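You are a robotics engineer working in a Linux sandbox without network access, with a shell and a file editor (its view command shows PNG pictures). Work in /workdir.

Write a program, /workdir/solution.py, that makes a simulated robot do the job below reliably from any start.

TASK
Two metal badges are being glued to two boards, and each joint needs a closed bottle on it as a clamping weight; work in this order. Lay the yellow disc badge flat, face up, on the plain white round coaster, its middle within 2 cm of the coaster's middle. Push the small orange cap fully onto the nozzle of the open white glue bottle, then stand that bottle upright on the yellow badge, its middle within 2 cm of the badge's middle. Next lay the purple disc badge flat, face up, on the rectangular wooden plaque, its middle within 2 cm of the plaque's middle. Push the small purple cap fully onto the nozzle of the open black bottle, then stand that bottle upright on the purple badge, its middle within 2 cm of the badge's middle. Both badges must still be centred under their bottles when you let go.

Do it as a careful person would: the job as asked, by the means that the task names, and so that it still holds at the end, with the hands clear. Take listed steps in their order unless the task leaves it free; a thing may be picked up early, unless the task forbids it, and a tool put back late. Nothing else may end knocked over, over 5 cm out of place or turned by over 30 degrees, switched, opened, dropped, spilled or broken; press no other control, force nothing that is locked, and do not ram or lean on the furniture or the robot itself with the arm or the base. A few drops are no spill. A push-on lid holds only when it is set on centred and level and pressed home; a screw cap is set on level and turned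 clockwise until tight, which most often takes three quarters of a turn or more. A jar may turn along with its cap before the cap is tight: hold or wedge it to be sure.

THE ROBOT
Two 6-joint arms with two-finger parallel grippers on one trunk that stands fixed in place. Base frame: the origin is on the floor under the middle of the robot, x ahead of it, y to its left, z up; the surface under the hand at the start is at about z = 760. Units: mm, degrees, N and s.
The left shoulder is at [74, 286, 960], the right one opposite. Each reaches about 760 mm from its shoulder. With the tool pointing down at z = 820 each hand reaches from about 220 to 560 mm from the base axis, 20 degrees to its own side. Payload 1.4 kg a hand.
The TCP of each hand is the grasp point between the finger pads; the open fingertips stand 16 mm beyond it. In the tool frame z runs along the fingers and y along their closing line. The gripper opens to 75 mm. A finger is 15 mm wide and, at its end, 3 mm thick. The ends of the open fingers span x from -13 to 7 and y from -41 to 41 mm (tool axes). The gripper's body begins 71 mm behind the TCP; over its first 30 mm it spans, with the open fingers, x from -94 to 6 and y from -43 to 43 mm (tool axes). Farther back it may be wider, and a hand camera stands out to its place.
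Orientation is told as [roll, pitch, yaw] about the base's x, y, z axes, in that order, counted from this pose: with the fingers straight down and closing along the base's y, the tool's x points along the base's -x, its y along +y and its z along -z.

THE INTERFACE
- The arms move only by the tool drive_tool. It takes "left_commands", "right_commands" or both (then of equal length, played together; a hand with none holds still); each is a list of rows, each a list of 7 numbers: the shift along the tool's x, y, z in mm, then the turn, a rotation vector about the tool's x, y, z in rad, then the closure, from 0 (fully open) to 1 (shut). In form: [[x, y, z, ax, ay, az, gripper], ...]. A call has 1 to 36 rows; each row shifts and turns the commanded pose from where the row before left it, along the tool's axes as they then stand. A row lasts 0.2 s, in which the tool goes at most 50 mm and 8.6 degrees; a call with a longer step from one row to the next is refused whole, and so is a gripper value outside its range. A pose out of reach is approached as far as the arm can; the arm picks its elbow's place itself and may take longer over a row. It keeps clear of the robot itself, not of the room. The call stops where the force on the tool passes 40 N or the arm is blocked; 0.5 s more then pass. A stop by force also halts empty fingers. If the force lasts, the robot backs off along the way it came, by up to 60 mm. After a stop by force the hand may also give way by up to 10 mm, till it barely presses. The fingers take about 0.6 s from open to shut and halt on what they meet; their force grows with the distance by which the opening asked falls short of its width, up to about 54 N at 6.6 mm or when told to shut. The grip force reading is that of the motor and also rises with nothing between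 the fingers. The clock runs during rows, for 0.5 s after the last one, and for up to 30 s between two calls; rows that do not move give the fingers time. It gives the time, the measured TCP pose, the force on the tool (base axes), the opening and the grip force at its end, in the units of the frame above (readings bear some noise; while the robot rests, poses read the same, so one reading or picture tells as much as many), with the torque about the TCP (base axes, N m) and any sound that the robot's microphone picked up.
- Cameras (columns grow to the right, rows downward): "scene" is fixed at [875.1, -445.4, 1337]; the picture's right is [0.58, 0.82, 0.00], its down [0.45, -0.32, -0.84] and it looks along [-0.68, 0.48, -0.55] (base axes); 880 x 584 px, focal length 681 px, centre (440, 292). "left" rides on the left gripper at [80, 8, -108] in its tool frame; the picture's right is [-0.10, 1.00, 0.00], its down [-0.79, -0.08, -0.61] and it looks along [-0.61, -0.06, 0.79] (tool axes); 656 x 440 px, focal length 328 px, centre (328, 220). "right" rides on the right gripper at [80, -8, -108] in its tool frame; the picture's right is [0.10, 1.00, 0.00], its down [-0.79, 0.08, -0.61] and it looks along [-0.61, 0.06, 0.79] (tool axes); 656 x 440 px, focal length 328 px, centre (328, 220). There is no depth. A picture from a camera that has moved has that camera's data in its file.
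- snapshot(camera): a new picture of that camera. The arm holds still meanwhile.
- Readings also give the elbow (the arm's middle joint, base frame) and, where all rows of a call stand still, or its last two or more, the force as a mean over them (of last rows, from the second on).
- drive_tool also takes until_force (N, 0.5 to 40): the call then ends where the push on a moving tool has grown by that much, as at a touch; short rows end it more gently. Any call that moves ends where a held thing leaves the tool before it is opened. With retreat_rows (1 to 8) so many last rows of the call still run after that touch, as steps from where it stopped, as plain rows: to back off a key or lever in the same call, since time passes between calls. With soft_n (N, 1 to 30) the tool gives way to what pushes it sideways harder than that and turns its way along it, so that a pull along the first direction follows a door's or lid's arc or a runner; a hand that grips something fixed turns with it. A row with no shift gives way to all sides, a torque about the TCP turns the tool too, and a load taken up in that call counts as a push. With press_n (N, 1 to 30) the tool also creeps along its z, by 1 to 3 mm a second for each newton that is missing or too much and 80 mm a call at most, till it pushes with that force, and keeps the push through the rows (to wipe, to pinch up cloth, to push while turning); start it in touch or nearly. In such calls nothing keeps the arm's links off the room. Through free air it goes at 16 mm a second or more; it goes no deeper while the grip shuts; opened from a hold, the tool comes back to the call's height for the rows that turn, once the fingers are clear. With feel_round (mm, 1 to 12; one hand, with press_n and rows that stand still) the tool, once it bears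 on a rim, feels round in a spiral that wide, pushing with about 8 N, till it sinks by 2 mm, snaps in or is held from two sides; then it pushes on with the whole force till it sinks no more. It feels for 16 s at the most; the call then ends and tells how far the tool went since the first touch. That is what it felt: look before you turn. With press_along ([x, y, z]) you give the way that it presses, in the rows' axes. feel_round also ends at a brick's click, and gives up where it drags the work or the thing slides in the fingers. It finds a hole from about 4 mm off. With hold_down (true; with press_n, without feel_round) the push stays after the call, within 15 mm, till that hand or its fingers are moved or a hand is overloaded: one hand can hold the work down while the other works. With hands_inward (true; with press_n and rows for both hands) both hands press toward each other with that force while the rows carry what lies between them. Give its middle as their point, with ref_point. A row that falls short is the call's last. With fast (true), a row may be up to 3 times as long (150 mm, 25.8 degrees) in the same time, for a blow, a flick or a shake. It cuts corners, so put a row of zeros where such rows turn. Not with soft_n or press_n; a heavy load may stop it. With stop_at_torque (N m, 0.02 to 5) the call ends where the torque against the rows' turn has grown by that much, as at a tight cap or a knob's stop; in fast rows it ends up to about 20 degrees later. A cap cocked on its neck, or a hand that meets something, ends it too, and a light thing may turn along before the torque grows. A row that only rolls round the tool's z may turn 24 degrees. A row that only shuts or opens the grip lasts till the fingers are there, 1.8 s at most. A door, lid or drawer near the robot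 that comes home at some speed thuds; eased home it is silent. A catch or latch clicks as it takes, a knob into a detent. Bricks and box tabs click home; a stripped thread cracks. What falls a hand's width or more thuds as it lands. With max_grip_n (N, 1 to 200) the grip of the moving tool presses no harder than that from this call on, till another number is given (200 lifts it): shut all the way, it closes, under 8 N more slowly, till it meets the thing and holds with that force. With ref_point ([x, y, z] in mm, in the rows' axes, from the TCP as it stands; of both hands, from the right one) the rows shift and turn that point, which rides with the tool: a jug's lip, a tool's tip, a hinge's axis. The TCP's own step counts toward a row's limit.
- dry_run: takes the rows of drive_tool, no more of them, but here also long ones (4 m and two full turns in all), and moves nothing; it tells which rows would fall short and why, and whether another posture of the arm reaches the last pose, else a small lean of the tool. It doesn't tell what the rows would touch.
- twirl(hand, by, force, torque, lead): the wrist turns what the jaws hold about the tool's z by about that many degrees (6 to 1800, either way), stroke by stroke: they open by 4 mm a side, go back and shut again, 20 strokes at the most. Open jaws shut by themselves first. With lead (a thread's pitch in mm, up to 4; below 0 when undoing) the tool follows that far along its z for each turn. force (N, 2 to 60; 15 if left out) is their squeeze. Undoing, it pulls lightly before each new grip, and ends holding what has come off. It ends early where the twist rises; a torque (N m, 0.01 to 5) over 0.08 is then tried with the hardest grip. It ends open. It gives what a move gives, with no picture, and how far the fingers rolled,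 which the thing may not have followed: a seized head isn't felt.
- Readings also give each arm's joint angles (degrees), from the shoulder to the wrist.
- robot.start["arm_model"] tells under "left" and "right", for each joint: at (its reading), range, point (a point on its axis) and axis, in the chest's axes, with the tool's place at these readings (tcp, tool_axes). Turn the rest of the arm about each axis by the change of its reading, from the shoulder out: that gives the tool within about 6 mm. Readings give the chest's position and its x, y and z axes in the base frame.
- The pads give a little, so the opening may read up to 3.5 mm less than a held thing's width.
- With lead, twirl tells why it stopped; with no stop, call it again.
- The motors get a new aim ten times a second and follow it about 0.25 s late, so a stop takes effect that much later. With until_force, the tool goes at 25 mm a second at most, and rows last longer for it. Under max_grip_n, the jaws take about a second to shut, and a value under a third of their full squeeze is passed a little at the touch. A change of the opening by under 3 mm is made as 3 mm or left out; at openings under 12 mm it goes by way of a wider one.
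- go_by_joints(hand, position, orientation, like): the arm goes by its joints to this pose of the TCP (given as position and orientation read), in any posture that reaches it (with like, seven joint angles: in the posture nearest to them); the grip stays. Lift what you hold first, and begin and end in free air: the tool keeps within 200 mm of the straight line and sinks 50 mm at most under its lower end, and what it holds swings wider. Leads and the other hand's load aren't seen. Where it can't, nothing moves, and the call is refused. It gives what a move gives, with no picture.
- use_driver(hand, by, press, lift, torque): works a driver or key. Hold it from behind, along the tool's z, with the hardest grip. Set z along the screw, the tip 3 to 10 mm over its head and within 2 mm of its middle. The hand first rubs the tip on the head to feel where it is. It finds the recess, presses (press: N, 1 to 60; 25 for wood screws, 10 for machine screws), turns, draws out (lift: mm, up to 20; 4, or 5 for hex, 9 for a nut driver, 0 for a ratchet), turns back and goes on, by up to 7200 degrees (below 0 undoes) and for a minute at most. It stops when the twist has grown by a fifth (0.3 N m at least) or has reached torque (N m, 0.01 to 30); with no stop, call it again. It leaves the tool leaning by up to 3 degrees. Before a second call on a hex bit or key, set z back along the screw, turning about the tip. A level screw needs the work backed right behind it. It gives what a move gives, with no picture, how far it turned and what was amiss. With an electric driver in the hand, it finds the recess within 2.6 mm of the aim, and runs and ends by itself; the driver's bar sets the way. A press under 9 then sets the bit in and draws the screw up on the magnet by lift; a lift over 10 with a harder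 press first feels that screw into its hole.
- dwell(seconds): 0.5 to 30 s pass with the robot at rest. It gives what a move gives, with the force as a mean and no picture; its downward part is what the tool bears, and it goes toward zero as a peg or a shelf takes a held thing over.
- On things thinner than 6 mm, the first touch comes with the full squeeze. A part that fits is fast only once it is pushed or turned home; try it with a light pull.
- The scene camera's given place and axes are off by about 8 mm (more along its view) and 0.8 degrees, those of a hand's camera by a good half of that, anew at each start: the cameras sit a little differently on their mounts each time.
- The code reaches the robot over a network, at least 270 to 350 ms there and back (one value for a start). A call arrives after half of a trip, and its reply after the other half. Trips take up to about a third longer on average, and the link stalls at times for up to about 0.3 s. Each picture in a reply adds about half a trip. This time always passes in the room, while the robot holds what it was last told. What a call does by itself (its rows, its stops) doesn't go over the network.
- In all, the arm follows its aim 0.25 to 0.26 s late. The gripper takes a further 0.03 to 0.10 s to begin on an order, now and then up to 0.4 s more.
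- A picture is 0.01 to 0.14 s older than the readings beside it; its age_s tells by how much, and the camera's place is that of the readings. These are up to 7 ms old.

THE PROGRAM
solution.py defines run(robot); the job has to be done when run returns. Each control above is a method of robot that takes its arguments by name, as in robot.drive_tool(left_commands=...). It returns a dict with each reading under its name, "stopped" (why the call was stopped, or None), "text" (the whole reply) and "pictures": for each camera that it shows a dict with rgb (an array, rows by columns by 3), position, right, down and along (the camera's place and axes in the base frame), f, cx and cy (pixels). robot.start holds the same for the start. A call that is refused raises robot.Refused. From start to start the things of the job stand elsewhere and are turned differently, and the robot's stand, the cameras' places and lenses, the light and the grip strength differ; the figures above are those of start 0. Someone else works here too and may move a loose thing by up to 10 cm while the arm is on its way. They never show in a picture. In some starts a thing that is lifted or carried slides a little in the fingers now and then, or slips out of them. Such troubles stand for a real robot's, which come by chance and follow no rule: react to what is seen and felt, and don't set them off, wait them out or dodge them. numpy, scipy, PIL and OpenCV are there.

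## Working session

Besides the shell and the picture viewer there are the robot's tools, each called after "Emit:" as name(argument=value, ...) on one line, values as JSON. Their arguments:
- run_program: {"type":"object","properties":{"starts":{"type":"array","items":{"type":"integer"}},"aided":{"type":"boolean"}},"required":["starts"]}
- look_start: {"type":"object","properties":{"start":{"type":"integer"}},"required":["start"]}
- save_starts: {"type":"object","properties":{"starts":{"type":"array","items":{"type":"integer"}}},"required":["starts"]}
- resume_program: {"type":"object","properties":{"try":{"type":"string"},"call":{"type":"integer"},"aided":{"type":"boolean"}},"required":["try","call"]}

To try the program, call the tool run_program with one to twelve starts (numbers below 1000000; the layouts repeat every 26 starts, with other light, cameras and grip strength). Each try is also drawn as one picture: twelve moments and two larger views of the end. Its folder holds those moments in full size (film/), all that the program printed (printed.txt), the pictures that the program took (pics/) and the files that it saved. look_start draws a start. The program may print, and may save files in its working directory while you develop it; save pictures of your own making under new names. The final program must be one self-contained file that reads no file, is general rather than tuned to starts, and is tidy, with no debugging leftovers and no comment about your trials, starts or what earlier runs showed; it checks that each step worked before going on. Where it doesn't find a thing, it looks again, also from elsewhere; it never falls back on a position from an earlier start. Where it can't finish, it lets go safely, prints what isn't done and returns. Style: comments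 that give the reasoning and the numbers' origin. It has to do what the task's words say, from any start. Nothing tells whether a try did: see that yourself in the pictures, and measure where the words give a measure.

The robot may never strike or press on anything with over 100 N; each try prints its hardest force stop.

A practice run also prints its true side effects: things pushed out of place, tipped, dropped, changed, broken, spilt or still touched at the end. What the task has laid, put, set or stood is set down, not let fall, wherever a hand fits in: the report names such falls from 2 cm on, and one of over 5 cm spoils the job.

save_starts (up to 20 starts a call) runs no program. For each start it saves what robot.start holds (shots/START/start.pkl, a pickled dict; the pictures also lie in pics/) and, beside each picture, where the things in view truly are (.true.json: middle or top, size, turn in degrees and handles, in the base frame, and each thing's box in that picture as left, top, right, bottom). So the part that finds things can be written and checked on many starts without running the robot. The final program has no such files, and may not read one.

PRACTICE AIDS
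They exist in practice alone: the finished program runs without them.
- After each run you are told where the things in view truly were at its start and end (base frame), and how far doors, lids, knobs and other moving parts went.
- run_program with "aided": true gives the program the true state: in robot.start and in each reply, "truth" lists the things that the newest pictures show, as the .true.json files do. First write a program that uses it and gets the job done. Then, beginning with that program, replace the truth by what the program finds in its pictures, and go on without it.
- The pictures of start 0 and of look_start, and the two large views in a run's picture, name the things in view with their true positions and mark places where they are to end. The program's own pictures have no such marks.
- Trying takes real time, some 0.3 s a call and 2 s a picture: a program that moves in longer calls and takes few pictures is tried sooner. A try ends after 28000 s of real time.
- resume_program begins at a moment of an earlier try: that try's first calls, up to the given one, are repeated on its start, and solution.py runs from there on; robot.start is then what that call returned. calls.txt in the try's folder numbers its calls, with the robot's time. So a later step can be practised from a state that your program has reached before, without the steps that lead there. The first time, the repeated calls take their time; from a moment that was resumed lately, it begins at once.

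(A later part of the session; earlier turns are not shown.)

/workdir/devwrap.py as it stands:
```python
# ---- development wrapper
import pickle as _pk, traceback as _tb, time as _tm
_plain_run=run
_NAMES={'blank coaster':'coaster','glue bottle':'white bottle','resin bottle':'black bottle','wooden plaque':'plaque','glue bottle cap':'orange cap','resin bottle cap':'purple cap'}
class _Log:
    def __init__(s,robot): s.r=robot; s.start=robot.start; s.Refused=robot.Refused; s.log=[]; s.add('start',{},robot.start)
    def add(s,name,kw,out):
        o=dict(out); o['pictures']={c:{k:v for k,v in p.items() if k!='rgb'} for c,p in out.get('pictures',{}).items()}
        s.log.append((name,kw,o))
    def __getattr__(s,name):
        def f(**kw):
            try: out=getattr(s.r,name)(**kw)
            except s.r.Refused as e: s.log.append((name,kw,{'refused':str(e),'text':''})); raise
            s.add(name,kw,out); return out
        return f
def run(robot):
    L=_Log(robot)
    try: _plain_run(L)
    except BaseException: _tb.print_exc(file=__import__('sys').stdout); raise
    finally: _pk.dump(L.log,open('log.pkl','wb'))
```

```bash
cd /workdir && python3 replay.py 36:301 2>&1 | grep -v LOOK | cut -c1-150 | head -75
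```

```text
Bringing the yellow badge to the coaster.
  1 r t4 n10 take/park/go_to_outlook/travel/move tcp [ 285.4 -405.6 1018.5] miss [-1.2 -0.1 -1.5] [-0.   0.6  0. ] F [-0.6  1.8 -1.1] w 75.0
  2 l t6 n1 take/open tcp [ 251.6  472.5 1013.4] went [-0.1 -0.  -0. ] F [-0.1  0.   0.1] w 70.0
  3 l t10 n17 take/travel/move tcp [395.1 168.4 820.9] miss [-1.6 -0.2 -0.8] [ 0.   0.4 -0.1] F [-0.8 -0.8  2.1] w 70.0
  5 l t13 n6 take/settle/move tcp [398.6 170.3 821.5] miss [-1.2  0.1 -0.2] [ 0.   0.3 -0.2] F [-0.6 -0.3  1.7] w 70.0
  6 l t15 n5 take/move tcp [408.3 166.3 779.9] miss [-0.8 -0.3 -0.8] [0.1 0.6 0.1] F [-4.4  1.5  0.5] w 70.0
  8 l t17 n2 take/lower/move tcp [411.  166.2 777.1] miss [ 1.9 -0.1  2.5] [-0.2 -0.  -0.2] F [ 0.5 -1.5  2.5] w 70.0
  9 l t18 n2 take/relax tcp [410.8 166.  777.3] went [-0.2 -0.2  0.2] F [-0.1 -0.4 -0.1] w 70.0
 10 l t22 n3 take/shut tcp [410.7 165.7 777.3] went [-0.1 -0.3  0. ] F [-0.5 -0.   0.1] w 37.0
 11 l t23 n5 take/move tcp [410.2 165.1 798.2] miss [-0.5 -0.6 -1.1] [-0.1  0.2 -0.1] F [-0.2 -0.1 -2.2] w 37.0
 14 l t27 n6 <genexpr>/set_down/travel/move tcp [499.  127.5 804.8] miss [-1.5  0.9 -1.6] [-0.1  0.2 -0.3] F [-5.8  2.7  0.6] w 37.0
 16 l t30 n4 <genexpr>/set_down/move tcp [500.3 124.9 789.3] miss [-0.2 -0.5  0.7] [-0.1  0.3  0.1] F [ 0.3 -0.8  2.2] w 37.0
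 18 l t32 n2 <genexpr>/set_down/lower/move tcp [500.2 126.9 781.2] miss [-0.2  1.6  1.5] [0.2 0.6 0.1] F [-0.9 -0.8  3. ] w 37.0
 19 l t33 n1 <genexpr>/set_down/lower/move tcp [499.8 126.2 780.9] miss [-0.6  0.9  3.2] [ 0.2  0.6 -0. ] F [-5.7  2.7  3.5] w 37.0
 20 l t34 n3 <genexpr>/set_down/relax tcp [500.5 127.4 781.9] went [0.7 1.2 1. ] F [-1.4  1.4 -2.4] w 37.0
 21 l t35 n1 <genexpr>/set_down/open tcp [500.4 126.3 781.8] went [-0.1 -1.1 -0.1] F [ 1.  -0.3 -0.2] w 45.0
 22 l t37 n5 <genexpr>/set_down/move tcp [490.8 130.9 825.8] miss [-0.4  0.9 -1. ] [ 0.   0.2 -0. ] F [ 4.2 -1.3 -1.9] w 45.0
Bringing the orange cap to the white bottle.
 24 l t41 n7 take/travel/move tcp [390.2  -5.2 834.3] miss [-1.4  0.   0.7] [-0.2  0.2 -0. ] F [-1.6  2.3  0.7] w 45.0
 26 l t43 n4 take/move tcp [400.5  -9.6 784.3] miss [1.9 1.1 0.7] [-0.1 -0.   0.2] F [-3.2  1.6  0.9] w 45.0
 28 l t45 n2 take/relax tcp [400.8  -9.8 784.1] went [ 0.4 -0.2 -0.3] F [0.  0.4 0.7] w 45.0
 29 l t48 n3 take/shut tcp [400.9  -9.7 784. ] went [ 0.1  0.1 -0.1] F [ 0.6 -0.4  0.1] w 15.2
 30 l t49 n4 take/move tcp [401.   -9.2 804.6] miss [ 0.   0.5 -1.4] [ 0.1  0.1 -0. ] F [-1.1  0.7 -3. ] w 15.2
 33 l t56 n23 push_on/travel/move tcp [498.  248.1 949.4] miss [-0.2  0.1 -2. ] [-0.   0.4  0.1] F [-7.2  0.4 -1.8] w 15.2
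 35 l t59 n4 push_on/move tcp [500.  248.6 933.9] miss [-0.3  0.1 -1.6] [-0.1 -0.   0.1] F [-5.   0.4 -1.1] w 15.2
 37 l t61 n3 push_on/settle/move tcp [501.1 247.3 938.7] miss [ 0.7 -1.   3.2] [-0.2 -0.3 -0.1] F [ 2.7 -0.5  1.2] w 15.2
 38 l t63 n4 push_on/settle/move tcp [501.1 248.5 937. ] miss [0.6 0.1 1.6] [-0.  -0.3  0.1] F [ 2.9 -1.2  1.4] w 15.2
 39 l t64 n3 push_on/move tcp [499.1 247.7 923.2] miss [-1.3 -0.6 -2.3] [ 0.   0.1 -0.3] F [ 5.1 -1.   0.1] w 15.2
 40 l t66 n3 push_on/move tcp [498.9 248.6 915.7] miss [-1.6  0.3 -3.8] [-0.2  0.1  0.2] F [ 4.2 -1.   1.6] w 15.2
 41 l t67 n3 push_on/move tcp [499.6 247.5 908.8] miss [-0.9 -0.8 -3.7] [ 0.1  0.3 -0.1] F [ 6.5 -0.5  4.1] w 15.2
 42 l t69 n2 push_on/move tcp [499.6 248.7 909.2] miss [-0.9  0.3  2.7] [-0.1 -0.4 -0.1] F [ 9.9 -1.   3.6] w 15.2
 44 l t72 n8 push_on/press tcp [499.5 247.9 907. ] went [-0.1 -0.8 -1.4] F [-4.5  0.2  6.2] w 15.2
 45 l t74 n5 push_on/press tcp [499.6 248.1 905.9] went [ 0.   0.2 -1.1] F [-3.4  0.7 10.6] w 15.2 heard: snap
 46 l t75 n4 push_on/press tcp [499.5 247.8 905.6] went [-0.1 -0.3 -0.3] F [-1.3  0.6 13.8] w 15.2
 47 l t79 n12 push_on/press tcp [501.7 248.3 907.7] went [2.2 0.5 2.1] F [ 2.1 -0.4  1.2] w 15.2
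 48 l t80 n1 push_on/relax tcp [501.7 248.  907.8] went [-0.  -0.3  0.1] F [ 0.4 -0.2  0. ] w 15.2
 49 l t81 n1 push_on/open tcp [501.7 247.9 907.8] went [ 0.  -0.1 -0. ] F [ 0.1 -0.2  0.1] w 45.2
 50 l t82 n4 push_on/move tcp [491.7 248.6 956.1] miss [-0.1 -0.5 -1.7] [0.  0.3 0. ] F [-6.2  0.7 -4.9] w 45.2
Bringing the white bottle to the yellow badge.
 52 l t85 n1 take/open tcp [491.7 249.7 957.4] went [0.1 0.4 0.6] F [ 2.3 -0.5 -0.6] w 75.0
 53 l t87 n6 take/travel/move tcp [428.  256.7 869.8] miss [-1.2 -0.2 -1.9] [-0.2  0.  -0.1] F [-1.2  1.3 -0.9] w 75.0
 55 l t90 n5 take/move tcp [491.8 249.7 842.8] miss [-2.1  0.4 -3.9] [-0.   0.2  0.1] F [-4.5  1.4  0.2] w 75.0
 57 l t93 n7 take/settle/move tcp [493.7 249.5 843.9] miss [-0.1  0.  -2.8] [-0.1  0.3 -0.2] F [-1.1  0.7  0.5] w 75.0
 58 l t94 n1 take/relax tcp [493.6 249.3 844. ] went [-0.1 -0.2  0.1] F [-1.7  0.7 -0.1] w 75.0
 59 l t96 n3 take/shut tcp [493.7 249.4 844.1] went [0.1 0.1 0.1] F [-0.9  0.3 -0.1] w 47.4
 60 l t98 n6 take/move tcp [492.2 250.5 862.8] miss [-1.5  1.1 -3.4] [-0.   0.6  0.2] F [-1.8 -0.2 -6.2] w 47.4
 63 l t103 n7 <genexpr>/set_down/travel/move tcp [497.5 181.5 875.6] miss [-1.7 -1.4 -2.8] [-0.   0.5 -0. ] F [-4.1  1.  -2.2] w 47.4
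 65 l t106 n4 <genexpr>/set_down/travel/move tcp [489.7 132.2 872.9] miss [-2.8  0.5 -2.6] [0.2 0.5 0.1] F [-4.   2.  -1.7] w 47.4
 67 l t109 n4 <genexpr>/set_down/move tcp [491.9 132.7 861.3] miss [-0.8  1.1  0.8] [-0.1  0.3  0.1] F [-1.1  0.2  0.9] w 47.4
 69 l t111 n2 <genexpr>/set_down/lower/move tcp [492.8 130.7 854. ] miss [ 0.1 -1.   2.5] [-0.1  0.2  0. ] F [ 1.6 -1.6  0.7] w 47.4
 70 l t113 n2 <genexpr>/set_down/relax tcp [492.6 130.5 854. ] went [-0.2 -0.2 -0. ] F [ 1.  -1.2 -1.7] w 47.4
 71 l t114 n1 <genexpr>/set_down/open tcp [492.6 130.8 854. ] went [ 0.   0.3 -0. ] F [ 0.8 -0.8 -0.7] w 75.0
 72 l t116 n6 <genexpr>/set_down/move tcp [433.6 154.1 881.7] miss [ 1.6 -0.2  2.7] [-0.3 -0.7 -0. ] F [ 5.7 -1.3 -0.4] w 75.0
Bringing the purple badge to the plaque.
 74 l t120 n9 take/park/go_to_outlook/travel/move tcp [ 285.9  407.4 1019.7] miss [-0.8  1.5 -0.3] [ 0.1  0.1 -0.1] F [-5.1 -3.6 -4.2] w 75.0
 75 r t121 n1 take/open tcp [ 292.4 -407.2 1019.9] went [ 2.  -1.2  1.7] F [-2.   0.7 -1.8] w 70.0
 76 r t124 n11 take/travel/move tcp [ 390.4 -126.6  820.8] miss [-0.5 -0.7 -0.9] [-0.4  0.3 -0.1] F [-4.1 -2.1  1.8] w 70.0
 78 r t127 n5 take/move tcp [ 400.  -122.3  779.6] miss [-1.3 -0.8 -1. ] [-0.1  0.2  0.3] F [-2.4 -1.   0.8] w 70.0
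 80 r t130 n6 take/settle/move tcp [ 401.6 -121.7  780.1] miss [-0.4 -0.5 -0.6] [-0.1  0.3  0.1] F [ 0.2 -1.1  2.2] w 70.0
 81 r t131 n2 take/lower/move tcp [ 402.  -121.2  777.4] miss [ 0.  -0.1  2.8] [-0.1  0.2  0.1] F [-1.9 -2.2  4.8] w 70.0
 82 r t132 n2 take/relax tcp [ 402.2 -121.3  777.8] went [ 0.2 -0.1  0.4] F [ 0.3 -0.6 -0.1] w 70.0
 83 r t136 n3 take/shut tcp [ 402.2 -121.4  777.7] went [ 0.  -0.1 -0.1] F [0.8 0.1 0.1] w 36.8
 84 r t138 n5 take/move tcp [ 401.4 -121.7  798.5] miss [-0.8 -0.3 -1.3] [-0.2  0.4 -0. ] F [-1.6 -1.6 -2.2] w 36.8
 87 r t142 n9 <genexpr>/set_down/travel/move tcp [498.7 -72.8 814.4] miss [-1.1 -0.4 -2.1] [-0.   0.  -0.1] F [-8.1 -5.1 -0.1] w 36.8
 89 r t145 n4 <genexpr>/set_down/move tcp [504.3 -68.3 798.8] miss [3.  2.7 0. ] [ 0.  -0.3  0.2] F [5.6 2.3 0.3] w 36.8
 91 r t147 n1 <genexpr>/set_down/lower/move tcp [500.9 -71.8 791.6] miss [-0.7 -1.   1.8] [-0.   0.1  0.1] F [-1.7 -1.5 -0.4] w 36.8
 92 r t148 n2 <genexpr>/set_down/lower/move tcp [500.7 -71.6 791.2] miss [-0.9 -0.8  3.4] [ 0.   0.  -0.1] F [-1.6 -0.8  2.1] w 36.8
 93 r t150 n2 <genexpr>/set_down/relax tcp [501.  -71.7 791.6] went [ 0.3 -0.1  0.4] F [-2.2 -1.9 -0.5] w 36.8
 94 r t151 n1 <genexpr>/set_down/open tcp [501.  -71.6 791.6] went [0.  0.1 0. ] F [-3.2 -1.7 -0.6] w 44.8
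 95 r t153 n5 <genexpr>/set_down/move tcp [493.1 -76.2 836.9] miss [0.9 0.  0.3] [ 0.  -0.1 -0. ] F [ 2.1  1.6 -0.7] w 44.8
Bringing the purple cap to the black bottle.
 97 r t158 n7 take/travel/move tcp [394.2  60.9 833.3] miss [-0.7  0.7 -0.4] [-0.   0.1  0.2] F [-2.6 -2.7  0.2] w 44.8
 99 r t161 n4 take/move tcp [400.7  66.1 785.5] miss [-1.3 -1.1  1.8] [ 0.1  0.2 -0.2] F [-4.7 -4.8  1. ] w 44.8
101 r t164 n8 take/settle/move tcp [402.4  66.7 782.5] miss [-0.1 -0.2 -1.2] [ 0.  -0.2 -0.2] F [-2.  -2.4  0.7] w 44.8
102 r t166 n2 take/relax tcp [401.9  66.8 783.3] went [-0.5  0.1  0.8] F [-2.3 -2.9  1. ] w 44.8
```

```bash
cd /workdir && python3 inject.py 0:yellow_badge:3:0.3 0:purple_badge:3:0.3 1:yellow_badge:2:0.5 1:purple_badge:2:0.5 2:yellow_badge:2:0.3 2:purple_badge:2:0.35 3:yellow_badge:2:0.17 3:purple_badge:2:0.25 4:orange_cap:4:0.5 5:orange_cap:6:0.5 6:orange_cap:1:0.7 6:purple_cap:1:0.7 7:white_bottle:2:0.9 7:black_bottle:2:0.9 8:white_bottle:3:0.5 8:black_bottle:3:0.5 9:white_bottle:2:0.5 9:black_bottle:2:0.55 10:white_bottle:4:0.2 10:black_bottle:4:0.2 11:orange_cap:2:0.1 11:purple_cap:2:0.15
```

```text
{(269, 51): [('yellow badge', 3, 0.3, 0), ('purple badge', 3, 0.3, 0)], (254, 473): [('yellow badge', 2, 0.5, 0), ('purple badge', 2, 0.5, 0)], (296, 153): [('yellow badge', 2, 0.3, 0), ('purple badge', 2, 0.35, 0)], (288, 167): [('yellow badge', 2, 0.17, 0), ('purple badge', 2, 0.25, 0)], (297, 150): [('orange cap', 4, 0.5, 0)], (302, 133): [('orange cap', 6, 0.5, 0)], (295, 159): [('orange cap', 1, 0.7, 0), ('purple cap', 1, 0.7, 0)], (254, 98): [('white bottle', 2, 0.9, 0), ('black bottle', 2, 0.9, 0)], (306, 135): [('white bottle', 3, 0.5, 0), ('black bottle', 3, 0.5, 0)], (294, 154): [('white bottle', 2, 0.5, 0), ('black bottle', 2, 0.55, 0)], (302, 136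): [('white bottle', 4, 0.2, 0), ('black bottle', 4, 0.2, 0)], (290, 271): [('orange cap', 2, 0.1, 0), ('purple cap', 2, 0.15, 0)]}
```

Emit:
run_program(starts=[0,1,2,3,4,5,6,7,8,9,10,11], aided=true)

```text
start 0: the program ran to its end; ended at 574 s after 368 calls; force stops 0; side effects: blank was pushed out of place; picture: runs/037_start0/film.png
truly, at the start (base frame, mm): badge blank middle [360.0, 70.0, 763.0], turned -90.0 degrees; blank coaster middle [450.0, 30.0, 762.0], turned -90.0 degrees; glue bottle middle [450.0, 150.0, 832.0], turned -90.0 degrees; badge blank middle [350.0, -220.0, 763.0], turned -90.0 degrees; wooden plaque middle [450.0, -170.0, 767.0], turned -90.0 degrees; resin bottle middle [450.0, -310.0, 832.0], turned -90.0 degrees; resin bottle cap middle [350.0, -30.0, 773.0], turned -90.0 degrees; glue bottle cap middle [350.0, -110.0, 773.0], turned -90.0 degrees; flamingo pencil pouch flap middle [640.0, -278.0, 773.0], turned to -0.0 degrees (shut 0.0, open 40.0); toy brick box middle [659.0, -102.0, 775.0], turned -170.0 degrees; square highlighter middle [681.0, -150.0, 767.0], turned 87.0 degrees; flamingo pencil pouch zip slider middle [696.0, -181.0, 785.0], slid to 0.0 (shut 0.0, open 209.0); square highlighter middle [690.0, -162.0, 767.0], turned 88.0 degrees; order card middle [570.0, 260.0, 760.0], turned -86.0 degrees
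truly, at the end (base frame, mm): badge blank middle [422.0, -16.0, 767.0], turned -81.0 degrees; blank coaster middle [420.0, -17.0, 762.0], turned -91.0 degrees; glue bottle middle [423.0, -17.0, 842.0], turned -110.0 degrees; badge blank middle [445.0, -160.0, 777.0], turned -89.0 degrees; wooden plaque middle [450.0, -170.0, 767.0], turned -90.0 degrees; resin bottle middle [450.0, -310.0, 832.0], turned -90.0 degrees; mailer lid middle [558.0, 530.0, 913.0], turned to 105.0 degrees (shut 0.0, open 115.0); mailer box middle [450.0, 530.0, 790.0], turned -90.0 degrees; order card middle [570.0, 260.0, 760.0], turned -86.0 degrees; eraser middle [620.0, 400.0, 766.0], turned -70.0 degrees; glue bottle cap middle [423.0, -17.0, 905.0], turned -75.0 degrees; flamingo pencil pouch flap middle [640.0, -278.0, 773.0], turned to -0.0 degrees (shut 0.0, open 40.0); resin bottle cap middle [349.0, -35.0, 773.0], turned 1.0 degrees
truly, parts that move: flamingo pencil pouch flap turns from 0 (shut) to 40 (open) degrees: -0 at the start, -0 to -0 on the way, -0 at the end; flamingo pencil pouch zip slider slides from 0 (shut) to 209 (open) mm: 0 at the start, 0 to 0 on the way, 0 at the end; mailer lid turns from 0 (shut) to 115 (open) degrees: 105 at the start, 105 to 105 on the way, 105 at the end
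ge row 1 of 10
Setback: the yellow badge has slipped out of the fingers.
Bringing the yellow badge to the coaster.
Bringing the orange cap to the white bottle.
Bringing the white bottle to the yellow badge.
Bringing the purple badge to the plaque.
INJECTED drop of purple badge row 1 of 10
Setback: the purple badge has slipped out of the fingers.
Bringing the purple cap to the black bottle.
Setback: the black bottle does not show where it should be.
Bringing the purple cap to the black bottle.
Setback: the black bottle does not show where it should be.
Bringing the purple cap to the black bottle.
Setback: the black bottle does not show where it should be.
Bringing the purple cap to the black bottle.
Setback: the black bottle does not show where it should be.
Bringing the purple cap to the black bottle.
Setback: the black bottle does not show where it should be.
Bringing the purple cap to the black bottle.
Setback: the black bottle does not show where it should be.
Bringing the purple cap to the black bottle.
Setback: the black bottle does not show where it should be.
Bringing the purple cap to the black bottle.
Setback: the black bottle does not show where it should be.
Bringing the purple cap to the black bottle.
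Setback: the black bottle does not show where it should be.
Bringing the purple cap to the black bottle.
Setback: the black bottle does not show where it should be.
Bringing the purple cap to the black bottle.
Setback: the black bottle does not show where it should be.
Bringing the purple cap to the black bottle.
Setback: the black bottle does not show where it should be.
Bringing the purple cap to the black bottle.
Setback: the black bottle does not show where it should be.
Bringing the purple cap to the black bottle.
Setback: the black bottle does not show where it should be.
Bringing the purple cap to the black bottle.
Setback: the black bottle does not show where it should be.
Bringing the purple cap to the black bottle.
Setback: the black bottle does not show where it should be.
Bringing the purple cap to the black bottle.
Setback: the black bottle does not show where it should be.
Bringing the purple cap to the black bottle.
Setback: the black bottle does not show where it should be.
Bringing the purple cap to the black bottle.
Setback: the black bottle does not show where it should be.
Not done: the purple badge is not on the plaque.
Not done: the purple cap is not on the black bottle.
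Not done: the black bottle is not on the purple badge.

start 1: the program ran to its end; ended at 331 s after 201 calls; force stops 0; side effects: badge tipped; blank was pushed out of place; picture: runs/037_start1/film.png
truly, at the start (base frame, mm): badge blank middle [460.0, 170.0, 763.0], turned -90.0 degrees; blank coaster middle [550.0, 130.0, 762.0], turned -90.0 degrees; glue bottle middle [550.0, 250.0, 832.0], turned -90.0 degrees; badge blank middle [450.0, -120.0, 763.0], turned -90.0 degrees; wooden plaque middle [550.0, -70.0, 767.0], turned -90.0 degrees; resin bottle middle [550.0, -210.0, 832.0], turned -90.0 degrees; glue bottle cap middle [450.0, -10.0, 773.0], turned -90.0 degrees; resin bottle cap middle [450.0, 70.0, 773.0], turned -90.0 degrees; mailer box middle [550.0, 630.0, 790.0], turned -90.0 degrees; mailer lid middle [658.0, 630.0, 913.0], turned to 105.0 degrees (shut 0.0, open 115.0)
truly, at the end (base frame, mm): badge blank middle [645.0, 163.0, 767.0], turned -65.0 degrees; blank coaster middle [638.0, 164.0, 762.0], turned -76.0 degrees; glue bottle middle [646.0, 163.0, 842.0], turned -97.0 degrees; badge blank middle [550.0, -69.0, 777.0], turned -93.0 degrees; wooden plaque middle [550.0, -70.0, 767.0], turned -90.0 degrees; resin bottle middle [549.0, -69.0, 852.0], turned -75.0 degrees; resin bottle cap middle [548.0, -68.0, 916.0], turned -107.0 degrees
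truly, parts that move: mailer lid turns from 0 (shut) to 115 (open) degrees: 105 at the start, 105 to 105 on the way, 105 at the end; flamingo pencil pouch zip slider slides from 0 (shut) to 209 (open) mm: 0 at the start, 0 to 0 on the way, 0 at the end; flamingo pencil pouch flap turns from 0 (shut) to 40 (open) degrees: -0 at the start, -0 to -0 on the way, -0 at the end
Bringing the yellow badge to the coaster.
INJECTED drop of yellow badge row 3 of 12
Setback: the yellow badge has slipped out of the fingers.
Bringing the yellow badge to the coaster.
Moving the white bottle aside.
Bringing the yellow badge to the coaster.
Bringing the orange cap to the white bottle.
Bringing the white bottle to the yellow badge.
Bringing the purple badge to the plaque.
INJECTED drop of purple badge row 5 of 14
Setback: the purple badge has slipped out of the fingers.
Bringing the purple badge to the plaque.
Bringing the purple cap to the black bottle.
Bringing the black bottle to the purple badge.
Done: both badges are centred on their boards, each under its closed bottle.

start 2: the program ran to its end; ended at 280 s after 177 calls; force stops 0; side effects: none; picture: runs/037_start2/film.png
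truly, at the start (base frame, mm): badge blank middle [410.0, 170.0, 763.0], turned -90.0 degrees; blank coaster middle [500.0, 130.0, 762.0], turned -90.0 degrees; glue bottle middle [500.0, 250.0, 832.0], turned -90.0 degrees; badge blank middle [400.0, -120.0, 763.0], turned -90.0 degrees; wooden plaque middle [500.0, -70.0, 767.0], turned -90.0 degrees; resin bottle middle [500.0, -210.0, 832.0], turned -90.0 degrees; resin bottle cap middle [400.0, 70.0, 773.0], turned -90.0 degrees; glue bottle cap middle [400.0, -10.0, 773.0], turned -90.0 degrees
truly, at the end (base frame, mm): badge blank middle [501.0, 131.0, 767.0], turned -90.0 degrees; blank coaster middle [500.0, 130.0, 762.0], turned -90.0 degrees; glue bottle middle [503.0, 129.0, 842.0], turned -104.0 degrees; badge blank middle [500.0, -69.0, 777.0], turned -79.0 degrees; wooden plaque middle [500.0, -70.0, 767.0], turned -90.0 degrees; resin bottle middle [501.0, -70.0, 852.0], turned -74.0 degrees; glue bottle cap middle [503.0, 129.0, 905.0], turned -71.0 degrees; resin bottle cap middle [502.0, -70.0, 916.0], turned -97.0 degrees; order card middle [620.0, 360.0, 760.0], turned -86.0 degrees
truly, parts that move: flamingo pencil pouch zip slider slides from 0 (shut) to 209 (open) mm: 0 at the start, 0 to 0 on the way, 0 at the end; flamingo pencil pouch flap turns from 0 (shut) to 40 (open) degrees: -0 at the start, -0 to -0 on the way, -0 at the end; mailer lid turns from 0 (shut) to 115 (open) degrees: 105 at the start, 105 to 105 on the way, 105 at the end
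Bringing the yellow badge to the coaster.
INJECTED drop of yellow badge row 1 of 10
Setback: the yellow badge has slipped out of the fingers.
Bringing the yellow badge to the coaster.
Bringing the orange cap to the white bottle.
Bringing the white bottle to the yellow badge.
Bringing the purple badge to the plaque.
INJECTED drop of purple badge row 3 of 12
Setback: the purple badge has slipped out of the fingers.
Bringing the purple badge to the plaque.
Bringing the purple cap to the black bottle.
Bringing the black bottle to the purple badge.
Done: both badges are centred on their boards, each under its closed bottle.

start 3: the program ran to its end; ended at 318 s after 195 calls; force stops 0; side effects: none; picture: runs/037_start3/film.png
truly, at the start (base frame, mm): badge blank middle [360.0, 220.0, 763.0], turned -90.0 degrees; blank coaster middle [450.0, 180.0, 762.0], turned -90.0 degrees; glue bottle middle [450.0, 300.0, 832.0], turned -90.0 degrees; badge blank middle [350.0, -70.0, 763.0], turned -90.0 degrees; wooden plaque middle [450.0, -20.0, 767.0], turned -90.0 degrees; resin bottle middle [450.0, -160.0, 832.0], turned -90.0 degrees; resin bottle cap middle [350.0, 120.0, 773.0], turned -90.0 degrees; glue bottle cap middle [350.0, 40.0, 773.0], turned -90.0 degrees; flamingo pencil pouch flap middle [640.0, -128.0, 773.0], turned to -0.0 degrees (shut 0.0, open 40.0)
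truly, at the end (base frame, mm): blank coaster middle [450.0, 180.0, 762.0], turned -90.0 degrees; glue bottle middle [452.0, 179.0, 842.0], turned -107.0 degrees; badge blank middle [453.0, -20.0, 777.0], turned -91.0 degrees; wooden plaque middle [450.0, -20.0, 767.0], turned -90.0 degrees; resin bottle middle [452.0, -19.0, 852.0], turned -74.0 degrees; glue bottle cap middle [452.0, 179.0, 905.0], turned -65.0 degrees; order card middle [570.0, 410.0, 760.0], turned -86.0 degrees; mailer lid middle [558.0, 680.0, 913.0], turned to 105.0 degrees (shut 0.0, open 115.0); mailer box middle [450.0, 680.0, 790.0], turned -90.0 degrees; resin bottle cap middle [452.0, -19.0, 916.0], turned -86.0 degrees; eraser middle [620.0, 550.0, 766.0], turned -70.0 degrees
truly, parts that move: flamingo pencil pouch flap turns from 0 (shut) to 40 (open) degrees: -0 at the start, -0 to -0 on the way, -0 at the end; flamingo pencil pouch zip slider slides from 0 (shut) to 209 (open) mm: 0 at the start, 0 to 0 on the way, 0 at the end; mailer lid turns from 0 (shut) to 115 (open) degrees: 105 at the start, 105 to 105 on the way, 105 at the end
Bringing the yellow badge to the coaster.
INJECTED drop of yellow badge row 1 of 10
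Setback: the yellow badge has slipped out of the fingers.
Bringing the yellow badge to the coaster.
Bringing the orange cap to the white bottle.
Bringing the white bottle to the yellow badge.
Bringing the purple badge to the plaque.
Setback: the purple badge has been moved.
Bringing the purple badge to the plaque.
INJECTED drop of purple badge row 2 of 11
Setback: the purple badge has slipped out of the fingers.
Bringing the purple badge to the plaque.
Bringing the purple cap to the black bottle.
Bringing the black bottle to the purple badge.
Done: both badges are centred on their boards, each under its closed bottle.

start 4: the program ran to its end; ended at 271 s after 170 calls; force stops 0; side effects: none; picture: runs/037_start4/film.png
truly, at the start (base frame, mm): badge blank middle [360.0, 170.0, 763.0], turned -90.0 degrees; blank coaster middle [450.0, 130.0, 762.0], turned -90.0 degrees; glue bottle middle [450.0, 250.0, 832.0], turned -90.0 degrees; badge blank middle [350.0, -120.0, 763.0], turned -90.0 degrees; wooden plaque middle [450.0, -70.0, 767.0], turned -90.0 degrees; resin bottle middle [450.0, -210.0, 832.0], turned -90.0 degrees; resin bottle cap middle [350.0, 70.0, 773.0], turned -90.0 degrees; glue bottle cap middle [350.0, -10.0, 773.0], turned -90.0 degrees; order card middle [570.0, 360.0, 760.0], turned -86.0 degrees
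truly, at the end (base frame, mm): badge blank middle [451.0, 131.0, 767.0], turned -90.0 degrees; blank coaster middle [450.0, 130.0, 762.0], turned -90.0 degrees; glue bottle middle [452.0, 129.0, 842.0], turned -106.0 degrees; badge blank middle [450.0, -70.0, 777.0], turned -91.0 degrees; wooden plaque middle [450.0, -70.0, 767.0], turned -90.0 degrees; resin bottle middle [451.0, -70.0, 852.0], turned -72.0 degrees; glue bottle cap middle [452.0, 129.0, 905.0], turned -69.0 degrees; resin bottle cap middle [451.0, -70.0, 916.0], turned -98.0 degrees; order card middle [570.0, 360.0, 760.0], turned -86.0 degrees
truly, parts that move: flamingo pencil pouch zip slider slides from 0 (shut) to 209 (open) mm: 0 at the start, 0 to 0 on the way, 0 at the end; flamingo pencil pouch flap turns from 0 (shut) to 40 (open) degrees: -0 at the start, -0 to -0 on the way, -0 at the end; mailer lid turns from 0 (shut) to 115 (open) degrees: 105 at the start, 105 to 105 on the way, 105 at the end
Bringing the yellow badge to the coaster.
Bringing the orange cap to the white bottle.
INJECTED drop of orange cap row 1 of 10
Setback: the orange cap has caught on the nozzle.
Bringing the orange cap to the white bottle.
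Bringing the white bottle to the yellow badge.
Bringing the purple badge to the plaque.
Bringing the purple cap to the black bottle.
Bringing the black bottle to the purple badge.
Done: both badges are centred on their boards, each under its closed bottle.

start 5: the program ran to its end; ended at 284 s after 181 calls; force stops 0; side effects: none; picture: runs/037_start5/film.png
truly, at the start (base frame, mm): badge blank middle [360.0, 120.0, 763.0], turned -90.0 degrees; blank coaster middle [450.0, 80.0, 762.0], turned -90.0 degrees; glue bottle middle [450.0, 200.0, 832.0], turned -90.0 degrees; badge blank middle [350.0, -170.0, 763.0], turned -90.0 degrees; wooden plaque middle [450.0, -120.0, 767.0], turned -90.0 degrees; resin bottle middle [450.0, -260.0, 832.0], turned -90.0 degrees; glue bottle cap middle [350.0, -60.0, 773.0], turned -90.0 degrees; resin bottle cap middle [350.0, 20.0, 773.0], turned -90.0 degrees; order card middle [570.0, 310.0, 760.0], turned -86.0 degrees; flamingo pencil pouch flap middle [640.0, -228.0, 773.0], turned to -0.0 degrees (shut 0.0, open 40.0); toy brick box middle [659.0, -52.0, 775.0], turned -170.0 degrees; square highlighter middle [681.0, -100.0, 767.0], turned 87.0 degrees
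truly, at the end (base frame, mm): badge blank middle [452.0, 79.0, 767.0], turned -88.0 degrees; blank coaster middle [450.0, 80.0, 762.0], turned -90.0 degrees; glue bottle middle [453.0, 78.0, 842.0], turned -105.0 degrees; badge blank middle [451.0, -119.0, 777.0], turned -89.0 degrees; wooden plaque middle [450.0, -120.0, 767.0], turned -90.0 degrees; resin bottle middle [451.0, -119.0, 852.0], turned -70.0 degrees; resin bottle cap middle [451.0, -119.0, 916.0], turned -100.0 degrees; mailer box middle [450.0, 580.0, 790.0], turned -90.0 degrees; mailer lid middle [558.0, 580.0, 913.0], turned to 105.0 degrees (shut 0.0, open 115.0); glue bottle cap middle [453.0, 78.0, 905.0], turned -85.0 degrees; order card middle [570.0, 310.0, 760.0], turned -86.0 degrees; eraser middle [620.0, 450.0, 766.0], turned -70.0 degrees
truly, parts that move: flamingo pencil pouch flap turns from 0 (shut) to 40 (open) degrees: -0 at the start, -0 to -0 on the way, -0 at the end; flamingo pencil pouch zip slider slides from 0 (shut) to 209 (open) mm: 0 at the start, 0 to 0 on the way, 0 at the end; mailer lid turns from 0 (shut) to 115 (open) degrees: 105 at the start, 105 to 105 on the way, 105 at the end
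Bringing the yellow badge to the coaster.
Bringing the orange cap to the white bottle.
INJECTED drop of orange cap row 1 of 10
Setback: the orange cap has caught on the nozzle.
Bringing the orange cap to the white bottle.
Bringing the white bottle to the yellow badge.
Bringing the purple badge to the plaque.
Bringing the purple cap to the black bottle.
Bringing the black bottle to the purple badge.
Done: both badges are centred on their boards, each under its closed bottle.

start 6: the program ran to its end; ended at 287 s after 178 calls; force stops 0; side effects: none; picture: runs/037_start6/film.png
truly, at the start (base frame, mm): badge blank middle [410.0, 220.0, 763.0], turned -90.0 degrees; blank coaster middle [500.0, 180.0, 762.0], turned -90.0 degrees; glue bottle middle [500.0, 300.0, 832.0], turned -90.0 degrees; badge blank middle [400.0, -70.0, 763.0], turned -90.0 degrees; wooden plaque middle [500.0, -20.0, 767.0], turned -90.0 degrees; resin bottle middle [500.0, -160.0, 832.0], turned -90.0 degrees; resin bottle cap middle [400.0, 120.0, 773.0], turned -90.0 degrees; glue bottle cap middle [400.0, 40.0, 773.0], turned -90.0 degrees
truly, at the end (base frame, mm): badge blank middle [500.0, 179.0, 767.0], turned -80.0 degrees; blank coaster middle [500.0, 180.0, 762.0], turned -90.0 degrees; glue bottle middle [502.0, 179.0, 842.0], turned -106.0 degrees; wooden plaque middle [500.0, -20.0, 767.0], turned -90.0 degrees; resin bottle middle [503.0, -16.0, 852.0], turned -75.0 degrees; glue bottle cap middle [503.0, 179.0, 905.0], turned -66.0 degrees; order card middle [620.0, 410.0, 760.0], turned -86.0 degrees
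truly, parts that move: flamingo pencil pouch zip slider slides from 0 (shut) to 209 (open) mm: 0 at the start, 0 to 0 on the way, 0 at the end; flamingo pencil pouch flap turns from 0 (shut) to 40 (open) degrees: -0 at the start, -0 to -0 on the way, -0 at the end; mailer lid turns from 0 (shut) to 115 (open) degrees: 105 at the start, 105 to 105 on the way, 105 at the end
Bringing the yellow badge to the coaster.
Bringing the orange cap to the white bottle.
INJECTED drop of orange cap row 2 of 11
Setback: the orange cap has slipped out of the fingers.
Bringing the orange cap to the white bottle.
Bringing the white bottle to the yellow badge.
Bringing the purple badge to the plaque.
Bringing the purple cap to the black bottle.
INJECTED drop of purple cap row 2 of 11
Setback: the purple cap has slipped out of the fingers.
Bringing the purple cap to the black bottle.
Bringing the black bottle to the purple badge.
Done: both badges are centred on their boards, each under its closed bottle.

start 7: the program ran to its end; ended at 449 s after 290 calls; force stops 0; side effects: resin tipped; picture: runs/037_start7/film.png
truly, at the start (base frame, mm): badge blank middle [360.0, 120.0, 763.0], turned -90.0 degrees; blank coaster middle [450.0, 80.0, 762.0], turned -90.0 degrees; glue bottle middle [450.0, 200.0, 832.0], turned -90.0 degrees; badge blank middle [350.0, -170.0, 763.0], turned -90.0 degrees; wooden plaque middle [450.0, -120.0, 767.0], turned -90.0 degrees; resin bottle middle [450.0, -260.0, 832.0], turned -90.0 degrees; glue bottle cap middle [350.0, -60.0, 773.0], turned -90.0 degrees; resin bottle cap middle [350.0, 20.0, 773.0], turned -90.0 degrees
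truly, at the end (base frame, mm): badge blank middle [452.0, 81.0, 767.0], turned -88.0 degrees; blank coaster middle [450.0, 80.0, 762.0], turned -90.0 degrees; glue bottle middle [453.0, 80.0, 842.0], turned -127.0 degrees; badge blank middle [449.0, -119.0, 777.0], turned -90.0 degrees; wooden plaque middle [450.0, -120.0, 767.0], turned -90.0 degrees; resin bottle middle [474.0, -221.0, 784.0], turned -40.0 degrees; mailer lid middle [558.0, 580.0, 913.0], turned to 105.0 degrees (shut 0.0, open 115.0); mailer box middle [450.0, 580.0, 790.0], turned -90.0 degrees; glue bottle cap middle [453.0, 80.0, 905.0], turned -89.0 degrees; order card middle [570.0, 310.0, 760.0], turned -86.0 degrees; resin bottle cap middle [515.0, -172.0, 784.0], turned -40.0 degrees; eraser middle [620.0, 450.0, 766.0], turned -70.0 degrees
truly, parts that move: flamingo pencil pouch zip slider slides from 0 (shut) to 209 (open) mm: 0 at the start, 0 to 0 on the way, 0 at the end; flamingo pencil pouch flap turns from 0 (shut) to 40 (open) degrees: -0 at the start, -0 to -0 on the way, -0 at the end; mailer lid turns from 0 (shut) to 115 (open) degrees: 105 at the start, 105 to 105 on the way, 105 at the end
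Bringing the yellow badge to the coaster.
Bringing the orange cap to the white bottle.
Bringing the white bottle to the yellow badge.
INJECTED drop of white bottle row 6 of 15
Setback: the white bottle has slipped out of the fingers.
Bringing the white bottle to the yellow badge.
Setback: the white bottle does not show where it should be.
Bringing the white bottle to the yellow badge.
Bringing the purple badge to the plaque.
Bringing the purple cap to the black bottle.
Setback: the purple cap has slid in the fingers.
Bringing the purple cap to the black bottle.
Bringing the black bottle to the purple badge.
INJECTED drop of black bottle row 7 of 16
Setback: the black bottle has slipped out of the fingers.
Setting the black bottle right.
Setback: the black bottle lies where no hand can take it.
Setting the black bottle right.
Setback: the black bottle lies where no hand can take it.
Setting the black bottle right.
Setback: something holds the right hand up.
Setting the black bottle right.
Setback: the black bottle is not where it was.
Setting the black bottle right.
Setback: the black bottle is not where it was.
Setting the black bottle right.
Setback: the black bottle is not where it was.
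Setting the black bottle right.
Setback: the black bottle is not where it was.
Setting the black bottle right.
Setback: the black bottle is not where it was.
Setting the black bottle right.
Setback: the black bottle is not where it was.
Setting the black bottle right.
Setback: the black bottle is not where it was.
Not done: the black bottle is not on the purple badge.

start 8: the program ran to its end; ended at 373 s after 241 calls; force stops 0; side effects: none; picture: runs/037_start8/film.png
truly, at the start (base frame, mm): badge blank middle [360.0, 170.0, 763.0], turned -90.0 degrees; blank coaster middle [450.0, 130.0, 762.0], turned -90.0 degrees; glue bottle middle [450.0, 250.0, 832.0], turned -90.0 degrees; badge blank middle [350.0, -120.0, 763.0], turned -90.0 degrees; wooden plaque middle [450.0, -70.0, 767.0], turned -90.0 degrees; resin bottle middle [450.0, -210.0, 832.0], turned -90.0 degrees; resin bottle cap middle [350.0, 70.0, 773.0], turned -90.0 degrees; glue bottle cap middle [350.0, -10.0, 773.0], turned -90.0 degrees; order card middle [570.0, 360.0, 760.0], turned -86.0 degrees; toy brick box middle [659.0, -2.0, 775.0], turned -170.0 degrees
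truly, at the end (base frame, mm): badge blank middle [449.0, 128.0, 767.0], turned -90.0 degrees; blank coaster middle [450.0, 130.0, 762.0], turned -90.0 degrees; glue bottle middle [452.0, 127.0, 842.0], turned -150.0 degrees; badge blank middle [450.0, -70.0, 777.0], turned -92.0 degrees; wooden plaque middle [450.0, -70.0, 767.0], turned -90.0 degrees; resin bottle middle [451.0, -71.0, 852.0], turned -69.0 degrees; glue bottle cap middle [453.0, 127.0, 905.0], turned -110.0 degrees; order card middle [570.0, 360.0, 760.0], turned -86.0 degrees; resin bottle cap middle [451.0, -71.0, 916.0], turned -97.0 degrees
truly, parts that move: flamingo pencil pouch zip slider slides from 0 (shut) to 209 (open) mm: 0 at the start, 0 to 0 on the way, 0 at the end; flamingo pencil pouch flap turns from 0 (shut) to 40 (open) degrees: -0 at the start, -0 to -0 on the way, -0 at the end; mailer lid turns from 0 (shut) to 115 (open) degrees: 105 at the start, 105 to 105 on the way, 105 at the end; mesh zip pouch flap turns from 0 (shut) to 40 (open) degrees: -0 at the start, -0 to -0 on the way, -0 at the end
Bringing the yellow badge to the coaster.
Bringing the orange cap to the white bottle.
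Bringing the white bottle to the yellow badge.
INJECTED drop of white bottle row 2 of 11
Setback: the white bottle has slipped out of the fingers.
Moving the white bottle aside.
Bringing the white bottle to the yellow badge.
Bringing the purple badge to the plaque.
Bringing the purple cap to the black bottle.
Bringing the black bottle to the purple badge.
INJECTED drop of black bottle row 2 of 11
Done: both badges are centred on their boards, each under its closed bottle.

start 9: the program ran to its end; ended at 279 s after 170 calls; force stops 0; side effects: none; picture: runs/037_start9/film.png
truly, at the start (base frame, mm): badge blank middle [360.0, 170.0, 763.0], turned -90.0 degrees; blank coaster middle [450.0, 130.0, 762.0], turned -90.0 degrees; glue bottle middle [450.0, 250.0, 832.0], turned -90.0 degrees; badge blank middle [350.0, -120.0, 763.0], turned -90.0 degrees; wooden plaque middle [450.0, -70.0, 767.0], turned -90.0 degrees; resin bottle middle [450.0, -210.0, 832.0], turned -90.0 degrees; resin bottle cap middle [350.0, 70.0, 773.0], turned -90.0 degrees; glue bottle cap middle [350.0, -10.0, 773.0], turned -90.0 degrees; order card middle [570.0, 360.0, 760.0], turned -86.0 degrees
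truly, at the end (base frame, mm): badge blank middle [451.0, 130.0, 767.0], turned -90.0 degrees; blank coaster middle [450.0, 130.0, 762.0], turned -90.0 degrees; glue bottle middle [452.0, 130.0, 842.0], turned -108.0 degrees; badge blank middle [450.0, -71.0, 777.0], turned -92.0 degrees; wooden plaque middle [450.0, -70.0, 767.0], turned -90.0 degrees; resin bottle middle [450.0, -70.0, 852.0], turned -70.0 degrees; glue bottle cap middle [453.0, 130.0, 905.0], turned -69.0 degrees; mailer lid middle [558.0, 630.0, 913.0], turned to 105.0 degrees (shut 0.0, open 115.0); mailer box middle [450.0, 630.0, 790.0], turned -90.0 degrees; resin bottle cap middle [450.0, -70.0, 916.0], turned -96.0 degrees; order card middle [570.0, 360.0, 760.0], turned -86.0 degrees; eraser middle [620.0, 500.0, 766.0], turned -70.0 degrees
truly, parts that move: flamingo pencil pouch zip slider slides from 0 (shut) to 209 (open) mm: 0 at the start, 0 to 0 on the way, 0 at the end; flamingo pencil pouch flap turns from 0 (shut) to 40 (open) degrees: -0 at the start, -0 to -0 on the way, -0 at the end; mailer lid turns from 0 (shut) to 115 (open) degrees: 105 at the start, 105 to 105 on the way, 105 at the end
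Bringing the yellow badge to the coaster.
Bringing the orange cap to the white bottle.
Bringing the white bottle to the yellow badge.
INJECTED drop of white bottle row 3 of 12
Setback: the white bottle has slipped out of the fingers.
Bringing the white bottle to the yellow badge.
Bringing the purple badge to the plaque.
Bringing the purple cap to the black bottle.
Bringing the black bottle to the purple badge.
INJECTED drop of black bottle row 4 of 13
Setback: the black bottle has slipped out of the fingers.
Bringing the black bottle to the purple badge.
Done: both badges are centred on their boards, each under its closed bottle.

start 10: the program ran to its end; ended at 244 s after 153 calls; force stops 0; side effects: none; picture: runs/037_start10/film.png
truly, at the start (base frame, mm): badge blank middle [310.0, 170.0, 763.0], turned -90.0 degrees; blank coaster middle [400.0, 130.0, 762.0], turned -90.0 degrees; glue bottle middle [400.0, 250.0, 832.0], turned -90.0 degrees; badge blank middle [300.0, -120.0, 763.0], turned -90.0 degrees; wooden plaque middle [400.0, -70.0, 767.0], turned -90.0 degrees; resin bottle middle [400.0, -210.0, 832.0], turned -90.0 degrees; resin bottle cap middle [300.0, 70.0, 773.0], turned -90.0 degrees; glue bottle cap middle [300.0, -10.0, 773.0], turned -90.0 degrees; order card middle [520.0, 360.0, 760.0], turned -86.0 degrees; toy brick box middle [609.0, -2.0, 775.0], turned -170.0 degrees; flamingo pencil pouch flap middle [590.0, -178.0, 773.0], turned to -0.0 degrees (shut 0.0, open 40.0); square highlighter middle [631.0, -50.0, 767.0], turned 87.0 degrees; square highlighter middle [640.0, -62.0, 767.0], turned 88.0 degrees; flamingo pencil pouch zip slider middle [646.0, -81.0, 785.0], slid to 0.0 (shut 0.0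, open 209.0)
truly, at the end (base frame, mm): badge blank middle [402.0, 132.0, 767.0], turned -90.0 degrees; blank coaster middle [401.0, 131.0, 762.0], turned -90.0 degrees; glue bottle middle [402.0, 132.0, 842.0], turned -108.0 degrees; badge blank middle [400.0, -72.0, 777.0], turned -92.0 degrees; wooden plaque middle [400.0, -70.0, 767.0], turned -90.0 degrees; resin bottle middle [401.0, -73.0, 852.0], turned -71.0 degrees; glue bottle cap middle [402.0, 132.0, 905.0], turned -64.0 degrees; mailer lid middle [508.0, 630.0, 913.0], turned to 105.0 degrees (shut 0.0, open 115.0); mailer box middle [400.0, 630.0, 790.0], turned -90.0 degrees; order card middle [520.0, 360.0, 760.0], turned -86.0 degrees; resin bottle cap middle [400.0, -73.0, 916.0], turned -100.0 degrees; eraser middle [570.0, 500.0, 766.0], turned -70.0 degrees
truly, parts that move: flamingo pencil pouch flap turns from 0 (shut) to 40 (open) degrees: -0 at the start, -0 to -0 on the way, -0 at the end; flamingo pencil pouch zip slider slides from 0 (shut) to 209 (open) mm: 0 at the start, 0 to 0 on the way, 0 at the end; mailer lid turns from 0 (shut) to 115 (open) degrees: 105 at the start, 105 to 105 on the way, 105 at the end
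Bringing the yellow badge to the coaster.
Bringing the orange cap to the white bottle.
Bringing the white bottle to the yellow badge.
INJECTED drop of white bottle row 0 of 9
Bringing the purple badge to the plaque.
Bringing the purple cap to the black bottle.
Bringing the black bottle to the purple badge.
INJECTED drop of black bottle row 0 of 9
Done: both badges are centred on their boards, each under its closed bottle.

start 11: the program ran to its end; ended at 424 s after 245 calls; force stops 0; side effects: none; picture: runs/037_start11/film.png
truly, at the start (base frame, mm): badge blank middle [360.0, 270.0, 763.0], turned -90.0 degrees; blank coaster middle [450.0, 230.0, 762.0], turned -90.0 degrees; glue bottle middle [450.0, 350.0, 832.0], turned -90.0 degrees; badge blank middle [350.0, -20.0, 763.0], turned -90.0 degrees; wooden plaque middle [450.0, 30.0, 767.0], turned -90.0 degrees; resin bottle middle [450.0, -110.0, 832.0], turned -90.0 degrees; resin bottle cap middle [350.0, 170.0, 773.0], turned -90.0 degrees; glue bottle cap middle [350.0, 90.0, 773.0], turned -90.0 degrees; order card middle [570.0, 460.0, 760.0], turned -86.0 degrees; flamingo pencil pouch flap middle [640.0, -78.0, 773.0], turned to -0.0 degrees (shut 0.0, open 40.0)
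truly, at the end (base frame, mm): badge blank middle [451.0, 230.0, 767.0], turned -70.0 degrees; blank coaster middle [450.0, 230.0, 762.0], turned -90.0 degrees; glue bottle middle [451.0, 231.0, 842.0], turned -109.0 degrees; badge blank middle [453.0, 29.0, 777.0], turned -77.0 degrees; wooden plaque middle [450.0, 30.0, 767.0], turned -90.0 degrees; resin bottle middle [453.0, 29.0, 852.0], turned -79.0 degrees; glue bottle cap middle [451.0, 231.0, 905.0], turned -27.0 degrees; order card middle [570.0, 460.0, 760.0], turned -86.0 degrees; resin bottle cap middle [453.0, 29.0, 916.0], turned -113.0 degrees; mailer lid middle [558.0, 730.0, 913.0], turned to 105.0 degrees (shut 0.0, open 115.0); mailer box middle [450.0, 730.0, 790.0], turned -90.0 degrees
truly, parts that move: flamingo pencil pouch flap turns from 0 (shut) to 40 (open) degrees: -0 at the start, -0 to -0 on the way, -0 at the end; flamingo pencil pouch zip slider slides from 0 (shut) to 209 (open) mm: 0 at the start, 0 to 0 on the way, 0 at the end; mailer lid turns from 0 (shut) to 115 (open) degrees: 105 at the start, 105 to 105 on the way, 105 at the end
Bringing the yellow badge to the coaster.
Bringing the orange cap to the white bottle.
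INJECTED drop of orange cap row 2 of 23
Setback: the orange cap has slipped out of the fingers.
Setting the orange cap right.
Setback: the orange cap is the other way round.
Setting the orange cap right.
Setting the orange cap right.
Bringing the orange cap to the white bottle.
Bringing the white bottle to the yellow badge.
Bringing the purple badge to the plaque.
Setback: the purple badge has been moved.
Bringing the purple badge to the plaque.
Bringing the purple cap to the black bottle.
INJECTED drop of purple cap row 3 of 23
Setback: the purple cap has slipped out of the fingers.
Bringing the purple cap to the black bottle.
Bringing the black bottle to the purple badge.
Done: both badges are centred on their boards, each under its closed bottle.
```

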